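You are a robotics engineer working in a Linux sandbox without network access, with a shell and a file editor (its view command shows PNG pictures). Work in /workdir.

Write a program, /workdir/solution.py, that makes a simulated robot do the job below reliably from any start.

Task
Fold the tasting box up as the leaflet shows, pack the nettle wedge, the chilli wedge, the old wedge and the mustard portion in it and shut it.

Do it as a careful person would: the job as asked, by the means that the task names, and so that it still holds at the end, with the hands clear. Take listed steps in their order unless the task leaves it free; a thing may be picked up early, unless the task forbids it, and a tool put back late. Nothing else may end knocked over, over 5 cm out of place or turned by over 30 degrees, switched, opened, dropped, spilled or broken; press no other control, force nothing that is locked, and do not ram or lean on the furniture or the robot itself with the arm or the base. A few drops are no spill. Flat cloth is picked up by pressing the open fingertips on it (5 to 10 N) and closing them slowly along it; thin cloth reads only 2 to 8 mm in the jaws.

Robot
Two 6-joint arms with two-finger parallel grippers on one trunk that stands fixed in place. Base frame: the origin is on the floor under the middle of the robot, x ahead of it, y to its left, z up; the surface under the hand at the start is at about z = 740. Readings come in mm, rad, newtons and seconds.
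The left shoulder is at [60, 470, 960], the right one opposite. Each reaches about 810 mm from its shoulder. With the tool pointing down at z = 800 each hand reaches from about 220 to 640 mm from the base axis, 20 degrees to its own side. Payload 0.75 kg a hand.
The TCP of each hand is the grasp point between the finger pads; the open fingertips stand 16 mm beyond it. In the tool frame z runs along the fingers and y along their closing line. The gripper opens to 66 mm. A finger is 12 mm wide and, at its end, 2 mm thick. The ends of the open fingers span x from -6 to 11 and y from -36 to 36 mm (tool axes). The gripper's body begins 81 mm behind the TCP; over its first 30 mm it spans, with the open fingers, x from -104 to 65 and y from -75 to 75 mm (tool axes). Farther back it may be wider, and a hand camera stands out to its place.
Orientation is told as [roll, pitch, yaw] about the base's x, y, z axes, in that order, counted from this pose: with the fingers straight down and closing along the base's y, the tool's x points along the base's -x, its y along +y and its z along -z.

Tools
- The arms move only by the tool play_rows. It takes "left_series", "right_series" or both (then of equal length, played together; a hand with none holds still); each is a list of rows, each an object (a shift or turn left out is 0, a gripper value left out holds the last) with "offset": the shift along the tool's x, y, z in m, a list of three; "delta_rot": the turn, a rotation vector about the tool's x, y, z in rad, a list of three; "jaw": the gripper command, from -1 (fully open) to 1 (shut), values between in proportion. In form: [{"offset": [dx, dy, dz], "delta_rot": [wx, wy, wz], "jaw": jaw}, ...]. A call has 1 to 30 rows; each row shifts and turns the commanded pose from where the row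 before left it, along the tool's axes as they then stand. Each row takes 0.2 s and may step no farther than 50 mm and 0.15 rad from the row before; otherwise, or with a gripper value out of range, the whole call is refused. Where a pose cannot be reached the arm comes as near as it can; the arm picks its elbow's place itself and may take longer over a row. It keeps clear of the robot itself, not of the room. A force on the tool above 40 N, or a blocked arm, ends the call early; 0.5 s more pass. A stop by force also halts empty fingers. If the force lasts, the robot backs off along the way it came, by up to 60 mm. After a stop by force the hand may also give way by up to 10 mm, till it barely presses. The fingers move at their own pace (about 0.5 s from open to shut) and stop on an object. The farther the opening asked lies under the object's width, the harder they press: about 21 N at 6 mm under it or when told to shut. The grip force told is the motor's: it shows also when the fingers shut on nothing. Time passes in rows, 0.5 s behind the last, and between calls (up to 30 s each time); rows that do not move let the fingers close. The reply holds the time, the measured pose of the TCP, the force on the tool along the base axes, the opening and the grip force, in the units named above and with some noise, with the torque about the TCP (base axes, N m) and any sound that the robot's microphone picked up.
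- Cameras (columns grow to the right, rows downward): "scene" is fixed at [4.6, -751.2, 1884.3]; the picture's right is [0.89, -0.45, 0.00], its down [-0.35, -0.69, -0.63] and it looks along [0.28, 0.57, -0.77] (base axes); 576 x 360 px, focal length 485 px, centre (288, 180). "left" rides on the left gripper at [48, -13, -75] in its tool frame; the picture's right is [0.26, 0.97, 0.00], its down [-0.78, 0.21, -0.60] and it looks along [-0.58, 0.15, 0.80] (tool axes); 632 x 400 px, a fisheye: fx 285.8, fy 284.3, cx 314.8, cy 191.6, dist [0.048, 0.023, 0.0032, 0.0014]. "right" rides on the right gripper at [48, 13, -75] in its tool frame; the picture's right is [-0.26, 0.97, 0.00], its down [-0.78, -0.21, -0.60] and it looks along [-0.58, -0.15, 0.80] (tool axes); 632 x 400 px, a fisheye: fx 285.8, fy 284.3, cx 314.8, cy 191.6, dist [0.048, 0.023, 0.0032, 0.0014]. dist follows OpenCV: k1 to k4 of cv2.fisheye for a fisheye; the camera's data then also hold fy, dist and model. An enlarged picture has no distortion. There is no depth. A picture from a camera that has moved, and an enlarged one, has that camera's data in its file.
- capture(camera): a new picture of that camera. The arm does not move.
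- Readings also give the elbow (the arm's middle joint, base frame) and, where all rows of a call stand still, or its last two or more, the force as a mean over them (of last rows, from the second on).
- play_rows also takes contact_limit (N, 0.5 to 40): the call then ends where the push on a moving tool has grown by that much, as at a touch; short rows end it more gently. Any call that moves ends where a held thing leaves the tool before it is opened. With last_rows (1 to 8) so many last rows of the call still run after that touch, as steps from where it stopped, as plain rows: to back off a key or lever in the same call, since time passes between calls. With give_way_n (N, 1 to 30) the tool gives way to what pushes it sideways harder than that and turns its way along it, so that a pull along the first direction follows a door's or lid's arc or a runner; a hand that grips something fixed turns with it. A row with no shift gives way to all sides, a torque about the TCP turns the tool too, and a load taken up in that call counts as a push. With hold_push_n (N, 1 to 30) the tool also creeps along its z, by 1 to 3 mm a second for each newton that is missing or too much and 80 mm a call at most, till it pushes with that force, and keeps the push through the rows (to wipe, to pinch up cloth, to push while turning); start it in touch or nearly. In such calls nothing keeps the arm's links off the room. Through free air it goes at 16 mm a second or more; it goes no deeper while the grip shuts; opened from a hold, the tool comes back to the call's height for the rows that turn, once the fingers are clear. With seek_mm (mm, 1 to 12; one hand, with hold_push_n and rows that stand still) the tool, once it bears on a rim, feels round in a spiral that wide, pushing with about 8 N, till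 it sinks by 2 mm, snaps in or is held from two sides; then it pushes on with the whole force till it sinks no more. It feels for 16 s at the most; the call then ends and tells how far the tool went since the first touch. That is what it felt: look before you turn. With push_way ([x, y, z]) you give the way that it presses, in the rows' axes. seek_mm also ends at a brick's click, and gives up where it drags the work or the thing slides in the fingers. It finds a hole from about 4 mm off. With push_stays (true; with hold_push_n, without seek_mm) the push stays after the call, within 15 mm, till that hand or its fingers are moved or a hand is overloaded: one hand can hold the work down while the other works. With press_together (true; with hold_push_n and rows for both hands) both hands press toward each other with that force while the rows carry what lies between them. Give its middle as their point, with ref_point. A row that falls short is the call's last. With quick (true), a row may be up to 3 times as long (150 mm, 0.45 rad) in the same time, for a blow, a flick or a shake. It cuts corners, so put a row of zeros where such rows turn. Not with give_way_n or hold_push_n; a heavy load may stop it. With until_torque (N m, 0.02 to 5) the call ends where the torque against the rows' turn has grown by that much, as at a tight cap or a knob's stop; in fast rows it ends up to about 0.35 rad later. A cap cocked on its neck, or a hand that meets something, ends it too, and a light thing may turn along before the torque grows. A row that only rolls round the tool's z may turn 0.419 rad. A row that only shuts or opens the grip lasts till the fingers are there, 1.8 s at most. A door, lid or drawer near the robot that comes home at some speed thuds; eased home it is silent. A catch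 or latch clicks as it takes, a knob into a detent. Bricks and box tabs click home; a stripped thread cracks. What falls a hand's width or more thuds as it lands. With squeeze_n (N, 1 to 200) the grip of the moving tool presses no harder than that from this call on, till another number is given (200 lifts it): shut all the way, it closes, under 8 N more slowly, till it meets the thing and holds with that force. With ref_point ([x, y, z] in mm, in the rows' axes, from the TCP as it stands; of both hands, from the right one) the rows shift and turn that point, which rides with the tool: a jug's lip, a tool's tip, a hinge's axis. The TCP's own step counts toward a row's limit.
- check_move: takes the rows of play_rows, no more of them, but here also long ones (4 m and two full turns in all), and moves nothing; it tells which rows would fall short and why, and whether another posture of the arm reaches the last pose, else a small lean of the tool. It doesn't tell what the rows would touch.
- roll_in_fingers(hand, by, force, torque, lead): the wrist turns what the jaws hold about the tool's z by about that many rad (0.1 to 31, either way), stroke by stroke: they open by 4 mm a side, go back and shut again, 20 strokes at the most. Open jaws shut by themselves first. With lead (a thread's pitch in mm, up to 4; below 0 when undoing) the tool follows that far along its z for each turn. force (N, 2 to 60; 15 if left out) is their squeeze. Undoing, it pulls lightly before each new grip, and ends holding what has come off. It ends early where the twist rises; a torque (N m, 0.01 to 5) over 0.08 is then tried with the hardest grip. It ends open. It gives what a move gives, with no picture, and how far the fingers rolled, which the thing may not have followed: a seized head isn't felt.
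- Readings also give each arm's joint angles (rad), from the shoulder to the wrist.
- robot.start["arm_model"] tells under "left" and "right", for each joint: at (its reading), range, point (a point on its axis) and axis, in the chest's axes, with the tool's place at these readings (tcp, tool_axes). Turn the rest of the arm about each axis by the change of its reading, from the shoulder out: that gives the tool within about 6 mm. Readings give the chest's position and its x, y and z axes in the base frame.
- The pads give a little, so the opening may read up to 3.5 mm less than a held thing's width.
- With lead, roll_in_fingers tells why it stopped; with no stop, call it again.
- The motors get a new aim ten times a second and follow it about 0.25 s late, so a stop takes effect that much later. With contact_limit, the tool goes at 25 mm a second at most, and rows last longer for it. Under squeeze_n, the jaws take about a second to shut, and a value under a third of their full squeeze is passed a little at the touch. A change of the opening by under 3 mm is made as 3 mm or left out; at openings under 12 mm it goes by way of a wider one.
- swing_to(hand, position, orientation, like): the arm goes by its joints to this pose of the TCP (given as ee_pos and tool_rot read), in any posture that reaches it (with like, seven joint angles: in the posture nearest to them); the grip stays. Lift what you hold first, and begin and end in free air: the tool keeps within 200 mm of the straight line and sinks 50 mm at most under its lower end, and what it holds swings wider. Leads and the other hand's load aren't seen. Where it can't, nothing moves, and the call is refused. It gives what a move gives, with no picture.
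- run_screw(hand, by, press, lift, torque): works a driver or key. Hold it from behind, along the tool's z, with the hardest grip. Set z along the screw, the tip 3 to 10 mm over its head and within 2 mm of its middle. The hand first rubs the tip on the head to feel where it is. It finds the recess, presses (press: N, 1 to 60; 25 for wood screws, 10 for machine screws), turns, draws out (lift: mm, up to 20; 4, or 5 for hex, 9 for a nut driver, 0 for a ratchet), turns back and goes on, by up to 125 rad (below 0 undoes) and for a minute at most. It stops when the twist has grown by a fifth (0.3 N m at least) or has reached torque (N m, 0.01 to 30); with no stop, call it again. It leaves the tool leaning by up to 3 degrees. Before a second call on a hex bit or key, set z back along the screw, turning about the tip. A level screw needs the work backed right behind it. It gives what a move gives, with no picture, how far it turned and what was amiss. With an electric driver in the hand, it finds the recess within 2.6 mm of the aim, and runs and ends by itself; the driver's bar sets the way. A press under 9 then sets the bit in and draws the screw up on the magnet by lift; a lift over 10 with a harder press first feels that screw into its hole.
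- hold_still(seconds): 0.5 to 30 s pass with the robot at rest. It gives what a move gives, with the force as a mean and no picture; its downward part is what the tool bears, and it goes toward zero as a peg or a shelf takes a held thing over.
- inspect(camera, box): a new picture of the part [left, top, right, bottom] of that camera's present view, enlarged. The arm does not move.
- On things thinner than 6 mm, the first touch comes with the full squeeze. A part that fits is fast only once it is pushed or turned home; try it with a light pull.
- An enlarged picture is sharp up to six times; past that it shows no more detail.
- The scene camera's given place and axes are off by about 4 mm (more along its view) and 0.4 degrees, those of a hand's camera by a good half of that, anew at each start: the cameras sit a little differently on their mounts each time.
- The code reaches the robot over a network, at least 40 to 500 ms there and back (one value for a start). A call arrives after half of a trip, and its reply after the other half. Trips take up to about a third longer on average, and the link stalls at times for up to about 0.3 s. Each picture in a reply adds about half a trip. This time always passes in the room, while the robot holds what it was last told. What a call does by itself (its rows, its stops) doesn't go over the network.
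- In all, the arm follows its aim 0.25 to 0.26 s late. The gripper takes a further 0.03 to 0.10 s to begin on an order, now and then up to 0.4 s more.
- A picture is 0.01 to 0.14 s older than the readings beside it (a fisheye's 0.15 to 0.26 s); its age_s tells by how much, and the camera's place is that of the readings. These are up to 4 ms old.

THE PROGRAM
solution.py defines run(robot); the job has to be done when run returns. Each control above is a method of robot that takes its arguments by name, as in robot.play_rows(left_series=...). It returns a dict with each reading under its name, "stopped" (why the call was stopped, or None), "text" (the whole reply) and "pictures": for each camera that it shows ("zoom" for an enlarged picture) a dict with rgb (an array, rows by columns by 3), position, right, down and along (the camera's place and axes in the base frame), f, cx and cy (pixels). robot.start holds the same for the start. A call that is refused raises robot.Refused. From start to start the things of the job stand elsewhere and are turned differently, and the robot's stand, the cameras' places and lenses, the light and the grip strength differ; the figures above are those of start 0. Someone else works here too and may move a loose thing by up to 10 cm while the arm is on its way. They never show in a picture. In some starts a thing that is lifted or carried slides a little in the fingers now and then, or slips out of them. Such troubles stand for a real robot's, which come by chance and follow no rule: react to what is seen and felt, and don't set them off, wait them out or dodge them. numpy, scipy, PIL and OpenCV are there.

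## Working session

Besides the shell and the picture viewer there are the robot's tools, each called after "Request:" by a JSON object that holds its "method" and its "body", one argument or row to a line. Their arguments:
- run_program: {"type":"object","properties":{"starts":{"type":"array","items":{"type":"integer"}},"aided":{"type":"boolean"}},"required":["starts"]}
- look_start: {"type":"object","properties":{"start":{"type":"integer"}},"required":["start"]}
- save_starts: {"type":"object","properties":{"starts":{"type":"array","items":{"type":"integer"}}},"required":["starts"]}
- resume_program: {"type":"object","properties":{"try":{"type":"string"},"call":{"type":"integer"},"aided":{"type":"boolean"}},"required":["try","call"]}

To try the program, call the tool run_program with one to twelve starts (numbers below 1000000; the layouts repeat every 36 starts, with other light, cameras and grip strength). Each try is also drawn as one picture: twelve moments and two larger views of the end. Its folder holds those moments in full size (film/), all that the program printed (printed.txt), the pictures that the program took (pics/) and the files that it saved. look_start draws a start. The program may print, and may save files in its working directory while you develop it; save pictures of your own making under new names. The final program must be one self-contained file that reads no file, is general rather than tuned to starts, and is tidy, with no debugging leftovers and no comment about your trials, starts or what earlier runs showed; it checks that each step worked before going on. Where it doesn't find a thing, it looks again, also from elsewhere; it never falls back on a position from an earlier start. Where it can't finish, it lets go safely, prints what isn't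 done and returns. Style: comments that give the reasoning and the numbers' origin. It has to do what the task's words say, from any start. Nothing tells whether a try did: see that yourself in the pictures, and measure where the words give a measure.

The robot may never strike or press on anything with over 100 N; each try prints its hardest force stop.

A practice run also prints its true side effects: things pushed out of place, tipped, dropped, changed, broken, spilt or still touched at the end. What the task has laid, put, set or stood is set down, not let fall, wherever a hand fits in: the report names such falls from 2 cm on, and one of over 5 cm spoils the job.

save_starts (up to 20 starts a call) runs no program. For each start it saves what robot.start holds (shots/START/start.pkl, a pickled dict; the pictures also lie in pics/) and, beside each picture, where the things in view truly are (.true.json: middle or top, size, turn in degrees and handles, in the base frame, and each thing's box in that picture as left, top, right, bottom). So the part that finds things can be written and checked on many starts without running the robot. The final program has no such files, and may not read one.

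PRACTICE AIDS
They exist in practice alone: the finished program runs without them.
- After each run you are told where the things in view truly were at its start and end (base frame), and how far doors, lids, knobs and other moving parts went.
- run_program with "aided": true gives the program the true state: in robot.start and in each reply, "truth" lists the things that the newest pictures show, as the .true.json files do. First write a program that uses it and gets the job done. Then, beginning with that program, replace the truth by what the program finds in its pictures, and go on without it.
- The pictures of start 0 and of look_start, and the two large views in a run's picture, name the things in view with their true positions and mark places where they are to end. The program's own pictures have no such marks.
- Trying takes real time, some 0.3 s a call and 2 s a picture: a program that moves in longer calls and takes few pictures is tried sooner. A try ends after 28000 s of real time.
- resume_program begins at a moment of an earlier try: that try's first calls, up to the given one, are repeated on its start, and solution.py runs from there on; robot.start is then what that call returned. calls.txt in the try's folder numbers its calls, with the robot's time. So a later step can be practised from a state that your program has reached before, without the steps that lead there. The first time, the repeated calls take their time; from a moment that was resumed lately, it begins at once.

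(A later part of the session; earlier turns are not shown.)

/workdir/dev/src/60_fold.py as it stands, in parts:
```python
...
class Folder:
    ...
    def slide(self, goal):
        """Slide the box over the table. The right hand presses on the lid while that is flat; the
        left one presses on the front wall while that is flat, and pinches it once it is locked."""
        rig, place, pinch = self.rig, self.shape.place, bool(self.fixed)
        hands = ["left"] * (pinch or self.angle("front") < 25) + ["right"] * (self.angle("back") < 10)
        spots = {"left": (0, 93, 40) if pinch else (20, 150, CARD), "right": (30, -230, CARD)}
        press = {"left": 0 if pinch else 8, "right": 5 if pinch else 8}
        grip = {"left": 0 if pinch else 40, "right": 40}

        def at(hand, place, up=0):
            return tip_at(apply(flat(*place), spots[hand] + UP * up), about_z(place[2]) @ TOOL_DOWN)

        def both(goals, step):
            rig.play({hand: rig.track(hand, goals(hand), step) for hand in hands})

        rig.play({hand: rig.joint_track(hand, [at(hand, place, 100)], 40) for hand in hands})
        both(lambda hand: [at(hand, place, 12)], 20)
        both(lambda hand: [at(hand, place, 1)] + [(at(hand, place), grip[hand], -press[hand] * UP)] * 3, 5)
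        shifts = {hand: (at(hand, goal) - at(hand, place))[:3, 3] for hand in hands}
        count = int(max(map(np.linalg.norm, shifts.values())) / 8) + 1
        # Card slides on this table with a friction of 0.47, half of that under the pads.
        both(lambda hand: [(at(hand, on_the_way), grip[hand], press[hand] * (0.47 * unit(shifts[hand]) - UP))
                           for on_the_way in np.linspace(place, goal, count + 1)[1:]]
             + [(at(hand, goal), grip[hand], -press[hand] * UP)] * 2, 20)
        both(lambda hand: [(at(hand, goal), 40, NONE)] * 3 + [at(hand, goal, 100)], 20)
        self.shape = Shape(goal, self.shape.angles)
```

```bash
cd /workdir; sed -i 's/hands = \["left"\] \* (pinch or self.angle("front") < 25) + \["right"\] \* (self.angle("back") < 10)/hands = [hand for hand, can in zip(HANDS, (pinch or self.angle("front") < 25, self.angle("back") < 10)) if can]/' dev/src/60_fold.py; grep -n "hands = " dev/src/60_fold.py; for s in 37 38 39 40 57 69; do echo "== $s"; awk '/CHECKPOINT edge0/{f=1} f{print} /CHECKPOINT front|Not done/{if(f) exit}' runs/082_start$s/log.txt | cut -c1-150 | head -40; done
```

```text
462:        hands = [hand for hand, can in zip(HANDS, (pinch or self.angle("front") < 25, self.angle("back") < 10)) if can]
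== 37
CHECKPOINT edge0 call 397
  up: in(-6.9,103.4) out(42.7,64.7) g0 F[-2.7 -0.7 -1.2] nS=85 fS=89 nFE=89 nBE=90 FW=88 WT=7 IW=6
  over: in(-51.4,45.2) out(3.4,35.0) g0 F[-0.5  0.6 -4.5] nFE=94 nBE=90 FW=90 WT=91 IW=12
  in 25: in(-46.5,35.1) out(4.3,30.8) g0 F[-2.  -0.5 -8.7] nFE=91 nBE=90 FW=89 WT=97 IW=21
  in 35: in(-45.0,26.8) out(1.2,26.0) g0 F[-0.8 -0.4 -7.8] nFE=91 nBE=90 FW=89 WT=97 IW=31
  in 42: in(-41.8,17.5) out(1.7,17.1) g1 F[-0.8 -0.4 -5.4] nFE=90 nBE=90 FW=89 WT=96 IW=43
  in 46: in(-42.1,13.0) out(1.8,12.5) g1 F[-0.2 -0.3 -5.2] nFE=90 nBE=90 FW=89 WT=97 IW=43
  down: in(-41.7,8.9) out(2.2,8.4) g1 F[ 0.1 -0.3 -4.6] nFE=90 nBE=90 FW=89 WT=97 IW=43
  down: in(-40.2,6.1) out(3.7,5.8) g2 F[-0.2 -0.5 -5.3] nFE=90 nBE=90 FW=88 WT=97 IW=46
  w38: in(-38.3,6.1) out(0.5,5.8) g3 F[ 0.9 -0.6  1.1] nFE=90 nBE=90 FW=88 WT=96 IW=48
   call 417 play_rows [] stopped in row 1 (left hand): the held thing left the tool; the commanded pose is now the measured one
  w34: in(-32.7,5.6) out(-0.1,5.5) g4 F[1.3 0.4 2.1] nFE=90 nBE=90 FW=89 WT=96 IW=56
   call 421 play_rows [] stopped in row 1 (left hand): the held thing left the tool; the commanded pose is now the measured one
  w30: in(-29.6,6.0) out(0.0,5.9) g3 F[1.7 0.8 2.1] nFE=90 nBE=90 FW=89 WT=96 IW=60
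   call 425 play_rows [] stopped in row 1 (left hand): the held thing left the tool; the commanded pose is now the measured one
  w26: in(-26.2,6.5) out(0.3,6.4) g2 F[1.7 0.9 1.7] nFE=90 nBE=90 FW=89 WT=88 IW=73
   call 429 play_rows [] stopped in row 1 (left hand): the held thing left the tool; the commanded pose is now the measured one
  w22: in(-21.7,8.4) out(0.4,8.3) g2 F[ 1.   1.  -0.4] nFE=90 nBE=90 FW=89 WT=84 IW=82
  w18: in(-18.9,8.5) out(0.1,8.3) g6 F[1.6 1.4 0. ] nFE=90 nBE=90 FW=89 WT=79 IW=90
  w14: in(-14.5,8.6) out(0.1,8.4) g11 F[ 1.3  1.1 -0.4] nFE=90 nBE=90 FW=89 WT=72 IW=101
   call 435 play_rows [] stopped in row 1 (left hand): the held thing left the tool; the commanded pose is now the measured one
  w10: in(-8.4,9.1) out(-0.2,9.0) g25 F[ 0.3  0.3 -1.8] nFE=90 nBE=90 FW=90 WT=70 IW=110
  pull 0: in(-8.4,9.0) out(-0.2,8.9) g26 F[ 1.1  0.9 -2.1] nFE=90 nBE=90 FW=90 WT=70 IW=110
  pinch: in(-8.3,8.9) out(-0.1,8.9) g26 F[-0.5 -0.1 -3.3] nFE=90 nBE=90 FW=90 WT=71 IW=109
  home 30: in(-8.3,7.9) out(-0.1,7.8) g26 F[  0.7   0.8 -28.2] nFE=90 nBE=90 FW=90 WT=79 IW=102
   call 446 play_rows ['heard: click, click'] None
  top 0: in(-5.5,57.2) out(-5.4,57.1) g0 F[-0.3 -0.3 -1.4] nFE=90 nBE=90 FW=90 WT=80 IW=99
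  top 8: in(-5.6,57.1) out(-5.5,57.0) g0 F[ 0.4  0.2 -8.7] nFE=90 nBE=90 FW=90 WT=80 IW=99
  top 16: in(-5.9,56.3) out(-5.8,56.2) g0 F[  0.9   0.7 -15.4] nFE=90 nBE=90 FW=90 WT=86 IW=93
  top 24: in(-5.8,55.9) out(-5.7,55.8) g0 F[  1.2   1.  -22.8] nFE=90 nBE=90 FW=90 WT=90 IW=89
SEE 459 [399.5  61.2  -0.2] n484 fS=91(90) fBE=95(94) nS=90(90) nBE=93(90) FW=90(90) box [401.0, 63.0, 742.0] 0 t0 nS
CHECKPOINT front call 459
== 38
CHECKPOINT edge0 call 352
  up: in(-7.7,103.7) out(42.0,64.9) g0 F[-1.7  0.1 -0.7] fS=88 nFE=89 nBE=93 fBE=94 FW=81 WT=24 IW=7
  over: in(-50.9,42.9) out(4.1,33.0) g0 F[-0.2  0.6 -2.5] nFE=90 fFE=90 nBE=93 fBE=94 FW=90 WT=93 IW=12
  in 25: in(-47.6,31.7) out(3.3,27.9) g0 F[ 0.7  1.5 -3.6] nFE=90 fFE=90 nBE=93 fBE=94 FW=90 WT=98 IW=21
  in 35: in(-43.8,24.7) out(2.3,24.6) g0 F[-0.2  0.8 -5.4] nFE=90 fFE=90 nBE=93 fBE=94 FW=90 WT=98 IW=31
  in 42: in(-40.5,17.6) out(2.1,17.6) g3 F[-0.5  0.8 -5. ] nFE=90 fFE=90 nBE=93 fBE=94 FW=90 WT=98 IW=40
  in 46: in(-40.3,13.8) out(2.1,14.0) g3 F[-0.5  0.5 -6.2] nFE=90 fFE=90 nBE=93 fBE=94 FW=90 WT=98 IW=42
  down: in(-40.2,9.4) out(2.0,9.5) g2 F[ 0.2  0.8 -4.8] nFE=90 fFE=90 nBE=93 fBE=94 FW=90 WT=98 IW=42
  down: in(-40.0,7.4) out(2.2,7.4) g2 F[ 1.3  2.  -4.7] nFE=90 fFE=90 nBE=93 fBE=94 FW=90 WT=98 IW=42
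  w38: in(-34.4,6.0) out(2.5,6.1) g3 F[1.5 2.6 4.3] nFE=90 nBE=93 fBE=94 FW=88 WT=96 IW=51
   call 369 play_rows [] stopped in row 1 (left hand): the held thing left the tool; the commanded pose is now the measured one
  w34: in(-29.5,5.7) out(2.6,5.9) g4 F[0.9 2.  3.9] nFE=90 nBE=93 fBE=94 FW=89 WT=96 IW=57
  w30: in(-26.4,7.9) out(2.5,8.1) g3 F[-0.6 -0.3 -0.1] nFE=90 nBE=93 fBE=94 FW=89 WT=96 IW=61
   call 374 play_rows [] stopped in row 1 (left hand): the held thing left the tool; the commanded pose is now the measured one
  w26: in(-22.1,9.0) out(2.6,9.0) g3 F[-1.2 -0.7 -1.6] nFE=90 fFE=90 nBE=93 fBE=94 FW=89 WT=92 IW=70
   call 378 play_rows [] stopped in row 1 (left hand): the held thing left the tool; the commanded pose is now the measured one
  w22: in(-19.7,9.6) out(2.7,9.6) g2 F[-1.1 -1.  -2.3] nFE=90 nBE=93 fBE=94 FW=89 WT=83 IW=82
  w18: in(-16.8,9.6) out(2.3,9.5) g8 F[-0.5 -0.6 -1.7] nFE=90 fFE=90 nBE=93 fBE=94 FW=89 WT=80 IW=88
  w14: in(-12.5,9.9) out(2.3,9.9) g8 F[-0.9 -1.1 -2.6] nFE=90 fFE=90 nBE=93 fBE=94 FW=89 WT=72 IW=100
   call 384 play_rows [] stopped in row 1 (left hand): the held thing left the tool; the commanded pose is now the measured one
  w10: in(-7.9,9.6) out(2.8,9.6) g0 F[-1.3 -1.5 -2.7] nFE=90 fFE=90 nBE=93 fBE=94 FW=90 WT=80 IW=99
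   call 388 play_rows ['heard: click, click'] None
  pull 0: in(-6.3,9.4) out(1.9,9.4) g33 F[-1.7 -1.7 -3.8] nFE=90 fFE=90 nBE=93 fBE=94 FW=90 WT=81 IW=99
  pinch: in(-6.3,9.4) out(1.9,9.4) g33 F[-2.2 -2.  -4.2] nFE=90 fFE=90 nBE=93 fBE=94 FW=90 WT=81 IW=99
  home 10: in(-6.3,9.4) out(1.9,9.4) g33 F[-2.2 -2.  -4.2] nFE=90 fFE=90 nBE=93 fBE=94 FW=90 WT=81 IW=99
  top 0: in(-5.2,56.9) out(-5.2,56.8) g0 F[-0.8 -0.8 -1.6] nFE=90 fFE=90 nBE=93 fBE=94 FW=90 WT=81 IW=98
  top 8: in(-5.8,56.7) out(-5.7,56.6) g0 F[-0.  -0.1 -8.7] nFE=90 fFE=90 nBE=93 fBE=94 FW=90 WT=82 IW=97
  top 16: in(-5.9,56.0) out(-5.8,55.9) g0 F[  0.2   0.  -15.9] nFE=90 fFE=90 nBE=93 fBE=94 FW=90 WT=89 IW=90
  top 24: in(-5.4,56.0) out(-5.3,55.9) g0 F[  0.3   0.  -23.8] nFE=90 fFE=90 nBE=93 fBE=94 FW=90 WT=90 IW=89
SEE 402 [404.7  62.9   0.5] n458 fS=92(90) fBE=96(94) nS=90(90) nBE=98(93) FW=92(90) box [399.0, 65.0, 742.0] 1 t0 nS
CHECKPOINT front call 402
== 39
CHECKPOINT edge0 call 353
  up: in(-7.4,103.7) out(42.1,65.3) g0 F[-2.2 -0.3 -1.3] fS=87 nFE=89 fFE=89 nBE=91 FW=87 WT=12 IW=7
  over: in(-50.2,43.0) out(4.4,33.0) g0 F[-0.6  0.6 -2.6] nFE=90 fFE=90 nBE=91 FW=90 WT=93 IW=12
  in 25: in(-47.5,32.1) out(3.9,27.9) g0 F[ 0.2  1.2 -4.2] nFE=90 fFE=90 nBE=91 FW=90 WT=98 IW=21
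  in 35: in(-44.0,23.4) out(1.9,23.3) g0 F[-0.3 -0.  -4.5] nFE=90 fFE=90 nBE=91 FW=90 WT=97 IW=33
   call 366 play_rows [] stopped in row 2 (left hand): the held thing left the tool; the commanded pose is now the measured one
  in 42: in(-41.4,15.6) out(1.2,15.4) g2 F[ 0.1  0.2 -3.1] nFE=90 fFE=90 nBE=91 FW=90 WT=98 IW=41
  in 46: in(-41.9,13.7) out(1.3,13.4) g2 F[-0.9 -1.2 -6.7] nFE=90 fFE=90 nBE=91 FW=90 WT=97 IW=41
  down: in(-41.7,10.1) out(1.1,9.7) g2 F[-0.5 -1.  -6.3] nFE=90 fFE=90 nBE=91 FW=90 WT=97 IW=42
  down: in(-41.4,8.5) out(1.2,8.0) g1 F[ 0.4 -0.1 -6.9] nFE=90 fFE=90 nBE=91 FW=90 WT=97 IW=42
  down: in(-40.3,5.3) out(2.3,5.0) g1 F[ 1.1  0.4 -6.4] nFE=90 fFE=90 nBE=91 FW=90 WT=97 IW=44
  w38: in(-37.8,5.1) out(1.2,4.9) g4 F[1.1 0.3 1.7] nFE=90 fFE=90 nBE=91 FW=89 WT=97 IW=47
   call 375 play_rows [] stopped in row 1 (left hand): the held thing left the tool; the commanded pose is now the measured one
  w34: in(-33.4,7.3) out(1.1,6.9) g2 F[-0.  -0.5 -1.3] nFE=90 fFE=90 nBE=91 FW=89 WT=96 IW=54
  w30: in(-28.2,8.1) out(1.2,7.9) g2 F[-1.2 -1.4 -3.2] nFE=90 fFE=90 nBE=91 FW=89 WT=96 IW=61
  w26: in(-25.1,8.1) out(0.7,7.9) g6 F[-0.4 -0.8 -2.5] nFE=90 fFE=90 nBE=91 FW=89 WT=96 IW=64
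  w22: in(-24.5,8.1) out(0.7,7.9) g12 F[ 0.9 -0.1 -1.4] nFE=90 fFE=90 nBE=91 FW=89 WT=95 IW=66
  w18: in(-20.5,8.4) out(0.8,8.1) g14 F[ 0.6 -0.4 -2.1] nFE=90 fFE=90 nBE=91 FW=89 WT=85 IW=80
  w14: in(-15.9,8.4) out(0.9,8.1) g12 F[ 0.3 -0.6 -2.4] nFE=90 fFE=90 nBE=91 FW=89 WT=76 IW=95
   call 384 play_rows [] stopped in row 1 (left hand): the held thing left the tool; the commanded pose is now the measured one
   call 387 play_rows ['heard: click, click'] None
  w10: in(-8.0,8.5) out(1.6,8.4) g2 F[-2.4 -3.  -5.2] nFE=90 fFE=90 nBE=91 FW=90 WT=80 IW=100
  pull 0: in(-7.4,8.3) out(1.0,8.2) g21 F[-2.  -2.6 -5.5] nFE=90 fFE=90 nBE=91 FW=90 WT=80 IW=100
  pinch: in(-7.4,8.2) out(1.0,8.2) g22 F[-2.9 -3.1 -6.2] nFE=90 fFE=90 nBE=91 FW=90 WT=80 IW=100
  home 10: in(-7.4,8.2) out(1.0,8.2) g22 F[-2.9 -3.1 -6.2] nFE=90 fFE=90 nBE=91 FW=90 WT=80 IW=100
  top 0: in(-5.7,57.7) out(-5.7,57.7) g0 F[-0.8 -1.  -2.4] nFE=90 fFE=90 nBE=91 FW=90 WT=80 IW=99
  top 8: in(-5.1,56.2) out(-5.0,56.2) g0 F[-0.8 -1.2 -9.1] nFE=90 fFE=90 nBE=91 FW=90 WT=80 IW=99
  top 16: in(-5.4,55.7) out(-5.4,55.8) g0 F[ -0.5  -1.  -16.5] nFE=90 fFE=90 nBE=91 FW=90 WT=84 IW=95
  top 24: in(-5.5,54.8) out(-5.4,54.9) g0 F[  0.3  -0.3 -22.9] nFE=90 fFE=90 nBE=91 FW=90 WT=91 IW=88
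SEE 405 [405.   65.6   2.3] n467 fS=91(90) fBE=97(95) nS=91(90) nBE=94(91) FW=90(90) box [405.0, 64.0, 741.0] 2 t0 nS
CHECKPOINT front call 405
== 40
CHECKPOINT edge0 call 395
  up: in(-7.5,104.7) out(41.9,66.2) g0 F[-2.6 -0.8 -2.4] nS=86 nFE=88 fFE=89 nBE=92 fBE=94 FW=80 WT=24 IW=8
  over: in(-51.3,44.3) out(3.8,34.1) g0 F[-0.8 -0.1 -4.1] nFE=93 fFE=90 nBE=92 fBE=94 FW=90 WT=91 IW=13
  in 25: in(-47.8,33.2) out(3.0,29.0) g0 F[-0.3  0.3 -5.8] nFE=92 fFE=90 nBE=92 fBE=94 FW=89 WT=98 IW=21
  in 35: in(-44.3,25.3) out(1.8,24.8) g0 F[-0.7 -0.2 -6.3] nFE=91 fFE=90 nBE=92 fBE=94 FW=90 WT=98 IW=31
   call 410 play_rows [] stopped in row 2 (left hand): the held thing left the tool; the commanded pose is now the measured one
  in 42: in(-41.7,14.8) out(5.9,14.6) g21 F[-0.7  0.5 -2.6] nFE=89 fFE=89 nBE=92 fBE=94 FW=82 WT=72 IW=51
  in 46: in(-41.1,13.0) out(5.6,12.8) g14 F[-1.8 -0.9 -6.4] nFE=89 fFE=89 nBE=92 fBE=94 FW=82 WT=70 IW=56
  down: in(-39.4,7.4) out(4.4,7.1) g4 F[-0.4  0.2 -3.2] nFE=89 fFE=89 nBE=92 fBE=94 FW=83 WT=65 IW=66
  w38: in(-37.9,5.9) out(3.9,5.8) g15 F[2.  2.4 4.4] nFE=89 fFE=89 nBE=92 fBE=94 FW=84 WT=62 IW=70
  w34: in(-36.6,6.1) out(4.0,5.8) g22 F[2.9 2.9 5. ] nFE=89 fFE=89 nBE=92 fBE=94 FW=83 WT=56 IW=78
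  w30: in(-36.2,6.2) out(4.4,5.9) g22 F[3.8 3.  5.4] nFE=89 fFE=89 nBE=92 fBE=94 FW=83 WT=54 IW=80
  w26: in(-35.1,6.1) out(4.9,5.6) g21 F[4.3 2.8 5.8] nFE=89 fFE=89 nBE=92 fBE=94 FW=83 WT=51 IW=83
  w22: in(-34.6,6.1) out(5.4,5.6) g20 F[5.3 3.1 6.5] nFE=89 fFE=89 nBE=92 fBE=94 FW=83 WT=50 IW=85
  w18: in(-31.9,4.9) out(6.7,4.4) g22 F[4.9 1.9 6.8] nFE=89 fFE=89 nBE=92 fBE=94 FW=84 WT=44 IW=92
  w14: in(-29.8,4.8) out(8.2,4.4) g21 F[4.3 0.6 6. ] nFE=89 fFE=89 nBE=92 fBE=94 FW=84 WT=41 IW=95
  w10: in(-29.5,4.9) out(8.5,4.5) g20 F[5.3 0.8 6.5] nFE=89 fFE=89 nBE=92 fBE=94 FW=84 WT=40 IW=96
  pull 0: in(-27.6,3.3) out(8.6,3.9) g21 F[-6.1 -5.9 -2.9] nFE=89 fFE=89 nBE=92 fBE=94 FW=85 WT=36 IW=102
  pull 6: in(-27.6,3.2) out(8.6,3.8) g21 F[ 0.6 -5.5 -0.3] nFE=89 fFE=89 nBE=92 fBE=94 FW=85 WT=36 IW=102
  pull 12: in(-27.2,3.1) out(8.8,3.8) g20 F[ 6.4 -5.7  1.5] nFE=89 fFE=89 nBE=92 fBE=94 FW=85 WT=34 IW=104
  pull 17: in(-26.6,2.9) out(8.7,3.6) g23 F[11.5 -5.6  3.3] nFE=89 fFE=89 nBE=92 fBE=94 FW=85 WT=30 IW=109
  pinch: in(-24.6,3.2) out(10.5,3.3) g23 F[3.1 0.4 5.5] nFE=89 fFE=89 nBE=92 fBE=94 FW=86 WT=29 IW=110
  home 10: in(-24.6,3.2) out(10.5,3.3) g23 F[3.1 0.4 5.5] nFE=89 fFE=89 nBE=92 fBE=94 FW=86 WT=29 IW=110
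SEE 434 [398.8  63.1  -0.3] n497 fS=91(89) fFE=84(87) fBE=97(94) nS=90(90) nFE=81(87) nBE=100(92) FW=48(50) WT=57(42) IW=55(64) box [399.0, 67.0, 742.
CHECKPOINT edge1 call 434
  over: in(-46.7,39.3) out(8.1,29.4) g1 F[-3.1 -2.  -2. ] nFE=89 fFE=89 nBE=92 fBE=94 FW=77 WT=47 IW=64
   call 446 play_rows [] stopped in row 2 (left hand): the held thing left the tool; the commanded pose is now the measured one
  in 25: in(-42.8,26.1) out(8.1,22.9) g0 F[-2.3 -1.5 -1.8] nFE=88 fFE=87 nBE=92 fBE=94 FW=58 WT=51 IW=64
  in 35: in(-39.4,21.8) out(8.7,22.0) g10 F[-5.2 -4.1 -7.6] nFE=88 fFE=88 nBE=92 fBE=94 FW=59 WT=44 IW=76
  in 42: in(-39.0,20.7) out(8.0,20.9) g15 F[ -7.7  -7.  -15.4] nFE=88 fFE=88 nBE=92 fBE=94 FW=60 WT=37 IW=84
  in 46: in(-39.2,18.3) out(7.5,18.1) g15 F[ -7.6  -7.2 -17.5] nFE=88 fFE=88 nBE=92 fBE=94 FW=60 WT=36 IW=84
  down: in(-39.1,15.3) out(7.0,15.0) g13 F[ -7.2  -6.9 -17.6] nFE=88 fFE=88 nBE=92 fBE=94 FW=60 WT=36 IW=84
  down: in(-38.8,13.4) out(6.7,12.9) g11 F[ -5.8  -5.3 -17.3] nFE=88 fFE=88 nBE=92 fBE=94 FW=60 WT=36 IW=84
  down: in(-38.8,11.8) out(6.7,11.3) g11 F[ -4.7  -4.  -17.6] nFE=88 fFE=88 nBE=92 fBE=94 FW=60 WT=36 IW=84
  down: in(-38.7,10.0) out(6.5,9.5) g10 F[ -3.6  -2.8 -18.7] nFE=88 fFE=88 nBE=92 fBE=94 FW=60 WT=36 IW=84
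  w38: in(-37.4,9.4) out(6.1,9.1) g21 F[-0.2  0.3  1.3] nFE=88 fFE=88 nBE=92 fBE=94 FW=60 WT=27 IW=93
  w34: in(-37.3,9.5) out(6.2,9.0) g21 F[1.4 1.4 2.7] nFE=88 fFE=88 nBE=92 fBE=94 FW=60 WT=27 IW=93
  w30: in(-36.8,9.6) out(6.7,8.9) g21 F[2.5 2.  3.5] nFE=88 fFE=88 nBE=92 fBE=94 FW=60 WT=27 IW=93
  w26: in(-35.1,9.5) out(8.4,8.8) g21 F[2.3 1.3 3.2] nFE=88 fFE=88 nBE=92 fBE=94 FW=59 WT=27 IW=93
  w22: in(-34.4,9.6) out(9.1,8.9) g22 F[2.8 1.  3.1] nFE=88 fFE=88 nBE=92 fBE=94 FW=59 WT=27 IW=94
== 57
CHECKPOINT edge0 call 387
  up: in(-7.9,102.4) out(41.7,63.7) g0 F[-0.9  0.5  1. ] nFE=89 nBE=91 FW=84 WT=19 IW=7
  over: in(-51.1,43.5) out(3.8,33.4) g0 F[-0.7  0.  -3.6] nFE=90 nBE=91 FW=90 WT=92 IW=12
  in 25: in(-48.4,31.0) out(2.4,26.8) g0 F[ 1.6  1.7 -2.3] nFE=90 nBE=91 FW=90 WT=98 IW=21
  in 35: in(-44.1,23.0) out(2.1,22.5) g1 F[ 0.4  0.9 -3.2] nFE=90 nBE=91 FW=90 WT=98 IW=32
  in 42: in(-39.9,15.1) out(1.9,15.0) g2 F[-0.4  0.1 -2.9] nFE=90 nBE=91 FW=90 WT=98 IW=42
  in 46: in(-40.3,10.8) out(1.9,10.7) g4 F[ 0.5  0.8 -2.5] nFE=90 nBE=91 FW=90 WT=98 IW=42
  down: in(-39.9,7.4) out(2.3,7.2) g3 F[ 0.6  0.8 -2.5] nFE=90 nBE=91 FW=90 WT=98 IW=42
  w38: in(-34.8,5.5) out(2.3,5.5) g4 F[1.5 2.  4.5] nFE=90 nBE=91 FW=89 WT=97 IW=50
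   call 406 play_rows [] stopped in row 1 (left hand): the held thing left the tool; the commanded pose is now the measured one
  w34: in(-32.1,5.5) out(1.2,5.3) g4 F[2.8 3.  5.8] nFE=90 nBE=91 FW=89 WT=97 IW=55
   call 410 play_rows [] stopped in row 1 (left hand): the held thing left the tool; the commanded pose is now the measured one
  w30: in(-28.2,5.8) out(0.7,5.5) g2 F[2.7 2.6 5.3] nFE=90 nBE=91 FW=89 WT=96 IW=61
   call 414 play_rows [] stopped in row 1 (left hand): the held thing left the tool; the commanded pose is now the measured one
  w26: in(-24.5,6.9) out(-0.0,6.7) g3 F[2.4 2.2 3.8] nFE=90 nBE=91 FW=89 WT=90 IW=73
   call 418 play_rows [] stopped in row 1 (left hand): the held thing left the tool; the commanded pose is now the measured one
  w22: in(-21.2,8.0) out(0.2,7.8) g6 F[1.6 1.2 1.8] nFE=90 nBE=91 fBE=95 FW=89 WT=84 IW=82
  w18: in(-18.5,8.1) out(0.2,7.9) g6 F[2.1 1.6 2.2] nFE=90 nBE=91 fBE=95 FW=89 WT=78 IW=90
  w14: in(-14.1,8.5) out(0.2,8.4) g3 F[1.7 1.3 1.4] nFE=90 nBE=91 fBE=95 FW=89 WT=72 IW=102
  w10: in(-8.3,8.6) out(0.5,8.6) g12 F[0.8 0.8 0.4] nFE=90 nBE=91 fBE=95 FW=90 WT=71 IW=109
  pull 0: in(-7.8,8.4) out(0.4,8.4) g29 F[ 1.1  0.7 -0.3] nFE=90 nBE=91 fBE=95 FW=90 WT=79 IW=101
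  pinch: in(-7.7,8.4) out(0.5,8.4) g29 F[-0.3  0.  -1.4] nFE=90 nBE=91 fBE=95 FW=90 WT=79 IW=101
   call 430 play_rows ['heard: click, click'] None
  home 30: in(-7.6,8.3) out(0.6,8.2) g29 F[  0.2   0.5 -24.4] nFE=90 nBE=91 fBE=95 FW=90 WT=80 IW=100
  top 0: in(-5.3,56.7) out(-5.3,56.7) g0 F[ 0.1 -0.  -0.7] nFE=90 nBE=91 fBE=95 FW=90 WT=80 IW=99
  top 8: in(-5.1,56.7) out(-5.1,56.7) g0 F[ 0.2  0.  -8.6] nFE=90 nBE=91 fBE=95 FW=90 WT=80 IW=99
  top 16: in(-5.4,56.2) out(-5.4,56.2) g0 F[  0.5   0.4 -15.8] nFE=90 nBE=91 fBE=95 FW=90 WT=86 IW=94
  top 24: in(-5.2,55.6) out(-5.2,55.6) g0 F[  0.8   0.8 -22.8] nFE=90 nBE=91 fBE=95 FW=90 WT=90 IW=89
SEE 445 [393.7  61.1   2.7] n469 fS=91(90) fBE=96(95) nS=90(90) nBE=85(91) FW=89(90) box [387.0, 64.0, 742.0] 3 t0 nS
CHECKPOINT front call 445
== 69
CHECKPOINT edge0 call 352
  up: in(-6.9,102.2) out(43.1,63.9) g0 F[-2.1 -0.1  0.2] nS=86 fS=88 nFE=89 fFE=89 nBE=91 FW=86 WT=14 IW=7
  over: in(-50.4,43.3) out(4.6,33.2) g0 F[-0.7  0.5 -3. ] nFE=94 fFE=90 nBE=91 FW=90 WT=94 IW=12
  in 25: in(-46.7,32.7) out(3.9,28.5) g1 F[-0.5  0.6 -5.2] nFE=92 fFE=90 nBE=91 FW=89 WT=98 IW=23
  in 35: in(-45.1,24.1) out(0.9,23.7) g1 F[ 1.   1.4 -3.7] nFE=91 fFE=90 nBE=91 FW=89 WT=98 IW=33
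   call 365 play_rows [] stopped in row 2 (left hand): the held thing left the tool; the commanded pose is now the measured one
  in 42: in(-42.2,18.6) out(0.8,18.4) g1 F[-0.5  0.1 -6. ] nFE=90 fFE=90 nBE=91 FW=89 WT=97 IW=41
  in 46: in(-42.1,17.4) out(0.9,17.0) g1 F[ -2.   -1.7 -10.8] nFE=90 fFE=90 nBE=91 FW=89 WT=97 IW=41
  down: in(-42.4,16.5) out(0.8,16.0) g2 F[ -3.4  -3.5 -14.6] nFE=90 fFE=90 nBE=91 FW=89 WT=97 IW=42
  down: in(-42.2,15.7) out(0.8,15.0) g2 F[ -2.8  -2.8 -16.1] nFE=90 fFE=90 nBE=91 FW=89 WT=97 IW=42
  down: in(-41.7,13.3) out(1.3,12.6) g1 F[ -2.   -2.1 -16.3] nFE=90 fFE=90 nBE=91 FW=89 WT=97 IW=42
  down: in(-41.3,11.9) out(1.7,11.3) g1 F[ -1.9  -2.2 -19.1] nFE=90 fFE=90 nBE=91 FW=89 WT=97 IW=43
   call 374 play_rows [] stopped in row 3 (left hand): the held thing left the tool; the commanded pose is now the measured one
  w38: in(-36.7,10.5) out(0.8,10.2) g5 F[1.9 1.4 3.5] nFE=90 fFE=90 nBE=91 FW=88 WT=96 IW=50
   call 378 play_rows [] stopped in row 1 (left hand): the held thing left the tool; the commanded pose is now the measured one
  w34: in(-33.0,11.8) out(-0.1,11.4) g5 F[2.  1.6 2.4] nFE=90 fFE=90 nBE=91 FW=89 WT=96 IW=56
   call 382 play_rows [] stopped in row 1 (left hand): the held thing left the tool; the commanded pose is now the measured one
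  w30: in(-29.9,16.6) out(-1.1,16.2) g3 F[ 0.6  0.6 -3.2] nFE=90 fFE=90 nBE=91 FW=89 WT=96 IW=57
   call 386 play_rows [] stopped in row 1 (left hand): the held thing left the tool; the commanded pose is now the measured one
  w26: in(-26.2,16.8) out(-1.6,16.4) g3 F[ 1.2  1.3 -2.8] nFE=90 fFE=90 nBE=91 FW=89 WT=97 IW=62
  w22: in(-24.7,17.1) out(-1.7,16.7) g4 F[ 1.9  1.4 -2.7] nFE=90 fFE=90 nBE=91 FW=89 WT=96 IW=64
  w18: in(-22.8,16.9) out(-2.1,16.5) g16 F[ 3.   2.  -1.6] nFE=90 fFE=90 nBE=91 FW=89 WT=90 IW=72
  w14: in(-20.1,17.3) out(-1.9,16.8) g20 F[ 3.1  2.  -1.9] nFE=90 fFE=90 nBE=91 FW=89 WT=83 IW=83
  w10: in(-15.2,17.7) out(-2.1,17.4) g23 F[ 2.5  1.5 -3. ] nFE=90 fFE=90 nBE=91 FW=89 WT=72 IW=101
  pull 0: in(-10.6,17.8) out(-2.3,17.7) g33 F[-0.5 -0.1 -6.4] nFE=90 fFE=90 nBE=91 FW=90 WT=71 IW=109
  pinch: in(-10.7,17.8) out(-2.4,17.7) g33 F[ 0.1  0.2 -6. ] nFE=90 fFE=90 nBE=91 FW=90 WT=71 IW=109
  home 30: in(-10.7,17.6) out(-2.4,17.4) g33 F[  0.    0.1 -29.7] nFE=90 fFE=90 nBE=91 FW=90 WT=72 IW=108
  top 0: in(-4.9,58.1) out(-4.9,58.0) g0 F[-0.2 -0.2 -2.1] nFE=90 fFE=90 nBE=91 FW=90 WT=70 IW=108
  top 8: in(-4.9,58.1) out(-4.9,58.0) g0 F[ -0.2  -0.1 -10. ] nFE=90 fFE=90 nBE=91 FW=90 WT=70 IW=108
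  top 16: in(-4.7,58.0) out(-4.6,57.9) g0 F[ -0.3  -0.2 -18. ] nFE=90 fFE=90 nBE=91 FW=90 WT=70 IW=108
  top 24: in(-4.3,57.9) out(-4.3,57.8) g0 F[ -0.4  -0.3 -25.9] nFE=90 fFE=90 nBE=91 FW=90 WT=70 IW=108
SEE 417 [401.4  56.5  -0.3] n391 fS=92(90) fFE=92(90) fBE=98(96) nS=90(90) nFE=84(90) nBE=87(91) FW=70(90) WT=63(70) IW=71(108) box [402.0, 54.0, 741.
CHECKPOINT edge1 call 417
  over: in(-53.3,41.6) out(1.5,31.7) g0 F[ 1.2  0.1 -0.8] nBE=91 fBE=96 FW=90 WT=70 IW=108
  in 25: in(-47.4,28.8) out(3.0,25.4) g0 F[ 0.2 -0.5 -2.4] nBE=91 fBE=96 FW=90 WT=70 IW=108
  in 35: in(-43.1,21.6) out(2.4,21.4) g0 F[-0.6 -0.7 -3.3] nBE=91 fBE=96 FW=90 WT=70 IW=108
  in 42: in(-41.2,15.2) out(1.4,15.2) g0 F[ 0.6  1.  -2.2] nBE=91 fBE=96 FW=90 WT=70 IW=108
  in 46: in(-40.2,11.0) out(2.4,11.0) g0 F[-0.4 -0.3 -3.8] nBE=91 fBE=96 FW=90 WT=70 IW=108
  down: in(-40.4,7.2) out(2.2,7.2) g0 F[ 0.1 -0.3 -3.2] nBE=91 fBE=96 FW=90 WT=70 IW=107
  w38: in(-36.4,8.8) out(1.1,8.7) g0 F[0.6 0.6 0.2] nBE=91 fBE=96 FW=90 WT=70 IW=107
```

```bash
cd /workdir; cat dev/exp/e46.py; cat dev/cmd1.py; ls runs | tail -20; ls runs/083_start69 runs/084_start69; cut -c1-220 runs/083_start69/log.txt | head -60
```

```text
def run(robot):
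    job, ex = restore(robot, '/workdir/runs/082_start69/ck_edge0.pkl'); rig = job.rig; box = job.box; rig.mute = True
    rec = []; _note = Rig.note
    def note(self, reply):
        r = _note(self, reply)
        rec.append(dict(n=self.robot.n, text=reply['text'], t=reply['time_s'], **{h: dict(q=a.q, cmd=a.command, aim=a.aim, bias=a.bias, F=reply[h + '_wrist_force'], M=reply[h + '_moment'], sag=a.loads(a.q, NONE)[0], pos=reply[h + '_ee_pos']) for h, a in self.arms.items()}))
        pickle.dump(rec, open('rec.pkl', 'wb')); return r
    Rig.note = note
    _n = dev_note
    def dn(f, hand, F, tag):
        if tag == 'w38': raise Trouble('enough')
    globals()['dev_note'] = dn
    box.hold("right", (0, -35), jaw=50, tilt=22)
    try: box.roll_front()
    except Trouble: pass
    rig.back_off(); box.withdraw()
    for k in range(3):
        rig.note(robot.hold_still(seconds=0.5))
        for h in HANDS: rig.swing(h, rig.arms[h].aim)
        box.withdraw()
    rig.rest()
    for h in HANDS: rig.swing(h, rig.arms[h].solve(box.watch_pose(h)))
    rig.note(robot.hold_still(seconds=0.5)); box.withdraw()
import pickle, sys, numpy as np
np.set_printoptions(precision=1, suppress=True, linewidth=200)
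rec = pickle.load(open(sys.argv[1], 'rb'))
for r in rec:
    s = f"{r['n']} {r['t']:.1f} "
    for h in ('left', 'right'):
        a = r[h]; s += f" | {h[0]} cmd-pos {a['cmd'][:3,3]-a['pos']} F {np.array(a['F'])}"
    print(s, 'STOP' if 'stopped' in r['text'] else '')
075_start12
076_start0
076_start13
076_start21
076_start33
077_start21
078_start0
078_start21
079_start21
080_start21
081_start57
081_start69
082_start37
082_start38
082_start39
082_start40
082_start57
082_start69
083_start69
084_start69
runs/083_start69:
calls.txt
film
film.png
log.txt
pics
printed.txt
snap_0371.png
snap_0372.png
snap_0374.png
snap_0375.png
snap_0377.png
snap_0378.png
snap_0380.png
snap_0381.png
snap_0383.png
snap_0384.png
solution.py

runs/084_start69:
calls.txt
film
film.png
log.txt
pics
printed.txt
rec.pkl
solution.py
   !! call 358 {'r.fbase-far back ear': 9}
  up: in(-6.2,102.2) out(43.7,63.7) g0 F[-2.4  0.1  0.2] nS=86 fS=88 nFE=89 fFE=89 nBE=91 FW=85 WT=14 IW=7
      wrist [-4.1  4.6  2. ] [ 2.6  3.8 26.3] R tip [ -0.  -30.2   5.3] dq [ 0.5 -0.   0.2  0.3 -0.2 -0.1]
   !! call 363 {'r.fbase-far back ear': 8, 'l.cam-near tab': 6}
  over: in(-49.8,43.2) out(5.2,33.1) g0 F[-1.   0.5 -3.1] nFE=94 fFE=90 nBE=91 FW=90 WT=94 IW=12
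      wrist [-4.2  4.6  4.7] [ 2.8  3.3 26.2] R tip [ -0.  -30.2   5.3] dq [ 0.3 -0.5  0.2  0.2 -0.5 -0.1]
   !! call 364 {'r.fbase-far back ear': 10}
  in 25: in(-46.8,32.4) out(3.9,28.4) g0 F[-0.1  1.  -4.7] nFE=92 fFE=90 nBE=91 FW=89 WT=98 IW=23
      wrist [-3.  5.  6.] [ 3.   3.7 26.2] R tip [ -0.  -30.2   5.3] dq [ 0.3 -0.4  0.2 -0.1 -0.6  0.2]
   !! call 365 {'l.rail-r.cam': 5, 'r.cam-l.rail': 5, 'r.fbase-far back ear': 10}
  in 35: in(-45.0,24.2) out(1.0,23.7) g0 F[ 0.7  1.  -4.1] nFE=91 fFE=90 nBE=91 FW=89 WT=98 IW=33
      wrist [-3.1  4.3  6.3] [ 2.4  2.7 25.8] R tip [ -0.  -30.2   5.3] dq [ 0.1 -0.3  0.2 -0.  -0.6  0.1]
   !! call 366 {'l.rail-r.cam': 4, 'r.cam-l.rail': 4, 'r.fbase-far back ear': 10}
   call 366 play_rows [] stopped in row 2 (left hand): the held thing left the tool; the commanded pose is now the measured one
  in 42: in(-42.1,17.1) out(0.0,16.8) g2 F[ 1.3  1.9 -3. ] nFE=90 fFE=90 nBE=91 FW=90 WT=97 IW=42
      wrist [ 4.1 -2.8  1.1] [ 7.   8.4 17.1] R tip [ -0.8 -31.2   5.5] dq [ 0.1 -0.2  0.   0.3 -0.6 -0.1]
   !! call 370 {'l.rail-r.cam': 6, 'r.cam-l.rail': 6, 'r.fbase-far back ear': 10}
  in 46: in(-42.1,16.4) out(0.0,16.0) g2 F[-0.5 -0.2 -8.4] nFE=90 fFE=90 nBE=91 FW=90 WT=98 IW=42
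      wrist [ 1.8 -0.3  5. ] [ 7.2  9.1 17.8] R tip [ -0.8 -31.2   5.4] dq [ 0.  -0.6 -0.1  0.2 -0.2  0.1]
   !! call 373 {'l.rail-r.cam': 7, 'r.cam-l.rail': 7, 'r.fbase-far back ear': 10}
  down: in(-42.2,16.3) out(-0.1,15.8) g2 F[ -2.5  -2.6 -13.5] nFE=90 fFE=90 nBE=91 FW=90 WT=97 IW=42
      wrist [-1.1  0.9  6.5] [ 7.6  8.4 18.3] R tip [ -0.9 -31.2   5.5] dq [-0.  -1.1 -0.3  0.1  0.3  0.1]
   !! call 376 {'l.rail-r.cam': 7, 'r.cam-l.rail': 7}
  down: in(-42.3,14.8) out(-0.0,14.2) g2 F[ -1.5  -1.5 -14.1] nFE=90 fFE=90 nBE=91 FW=90 WT=97 IW=42
      wrist [-0.3  0.1  5.6] [ 7.   8.  17.7] R tip [ -0.9 -31.3   5.5] dq [-0.  -1.  -0.1  0.1 -0.1  0.1]
  down: in(-42.3,13.2) out(-0.2,12.4) g2 F[ -0.4  -0.4 -14.5] nFE=90 fFE=90 nBE=91 FW=90 WT=97 IW=43
      wrist [ 1.8 -1.8  4.6] [ 6.1  8.3 18.3] R tip [ -0.9 -31.3   5.5] dq [ 0.  -0.9  0.2 -0.  -0.8  0.2]
  down: in(-41.8,9.3) out(0.1,8.6) g1 F[  0.9   0.4 -13.9] nFE=90 fFE=90 nBE=91 FW=90 WT=97 IW=44
      wrist [ 0.3 -2.1  2.4] [ 6.5  7.6 18.1] R tip [ -0.9 -31.3   5.5] dq [ 0.  -0.5  0.4 -0.3 -1.   0.2]
  w38: in(-39.7,9.4) out(-0.1,8.9) g6 F[2.9 2.1 3. ] nFE=90 fFE=90 nBE=91 FW=88 WT=96 IW=47
      wrist [  2.8  -4.2 -11.7] [ 6.2  6.3 18.6] R tip [ -1.2 -31.3   5.5] dq [-0.1 -0.  -0.1 -0.2 -0.7 -0. ]
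EXC Trouble('enough') [('run', 2101), ('roll_front', 1327), ('note', 2098)]
```

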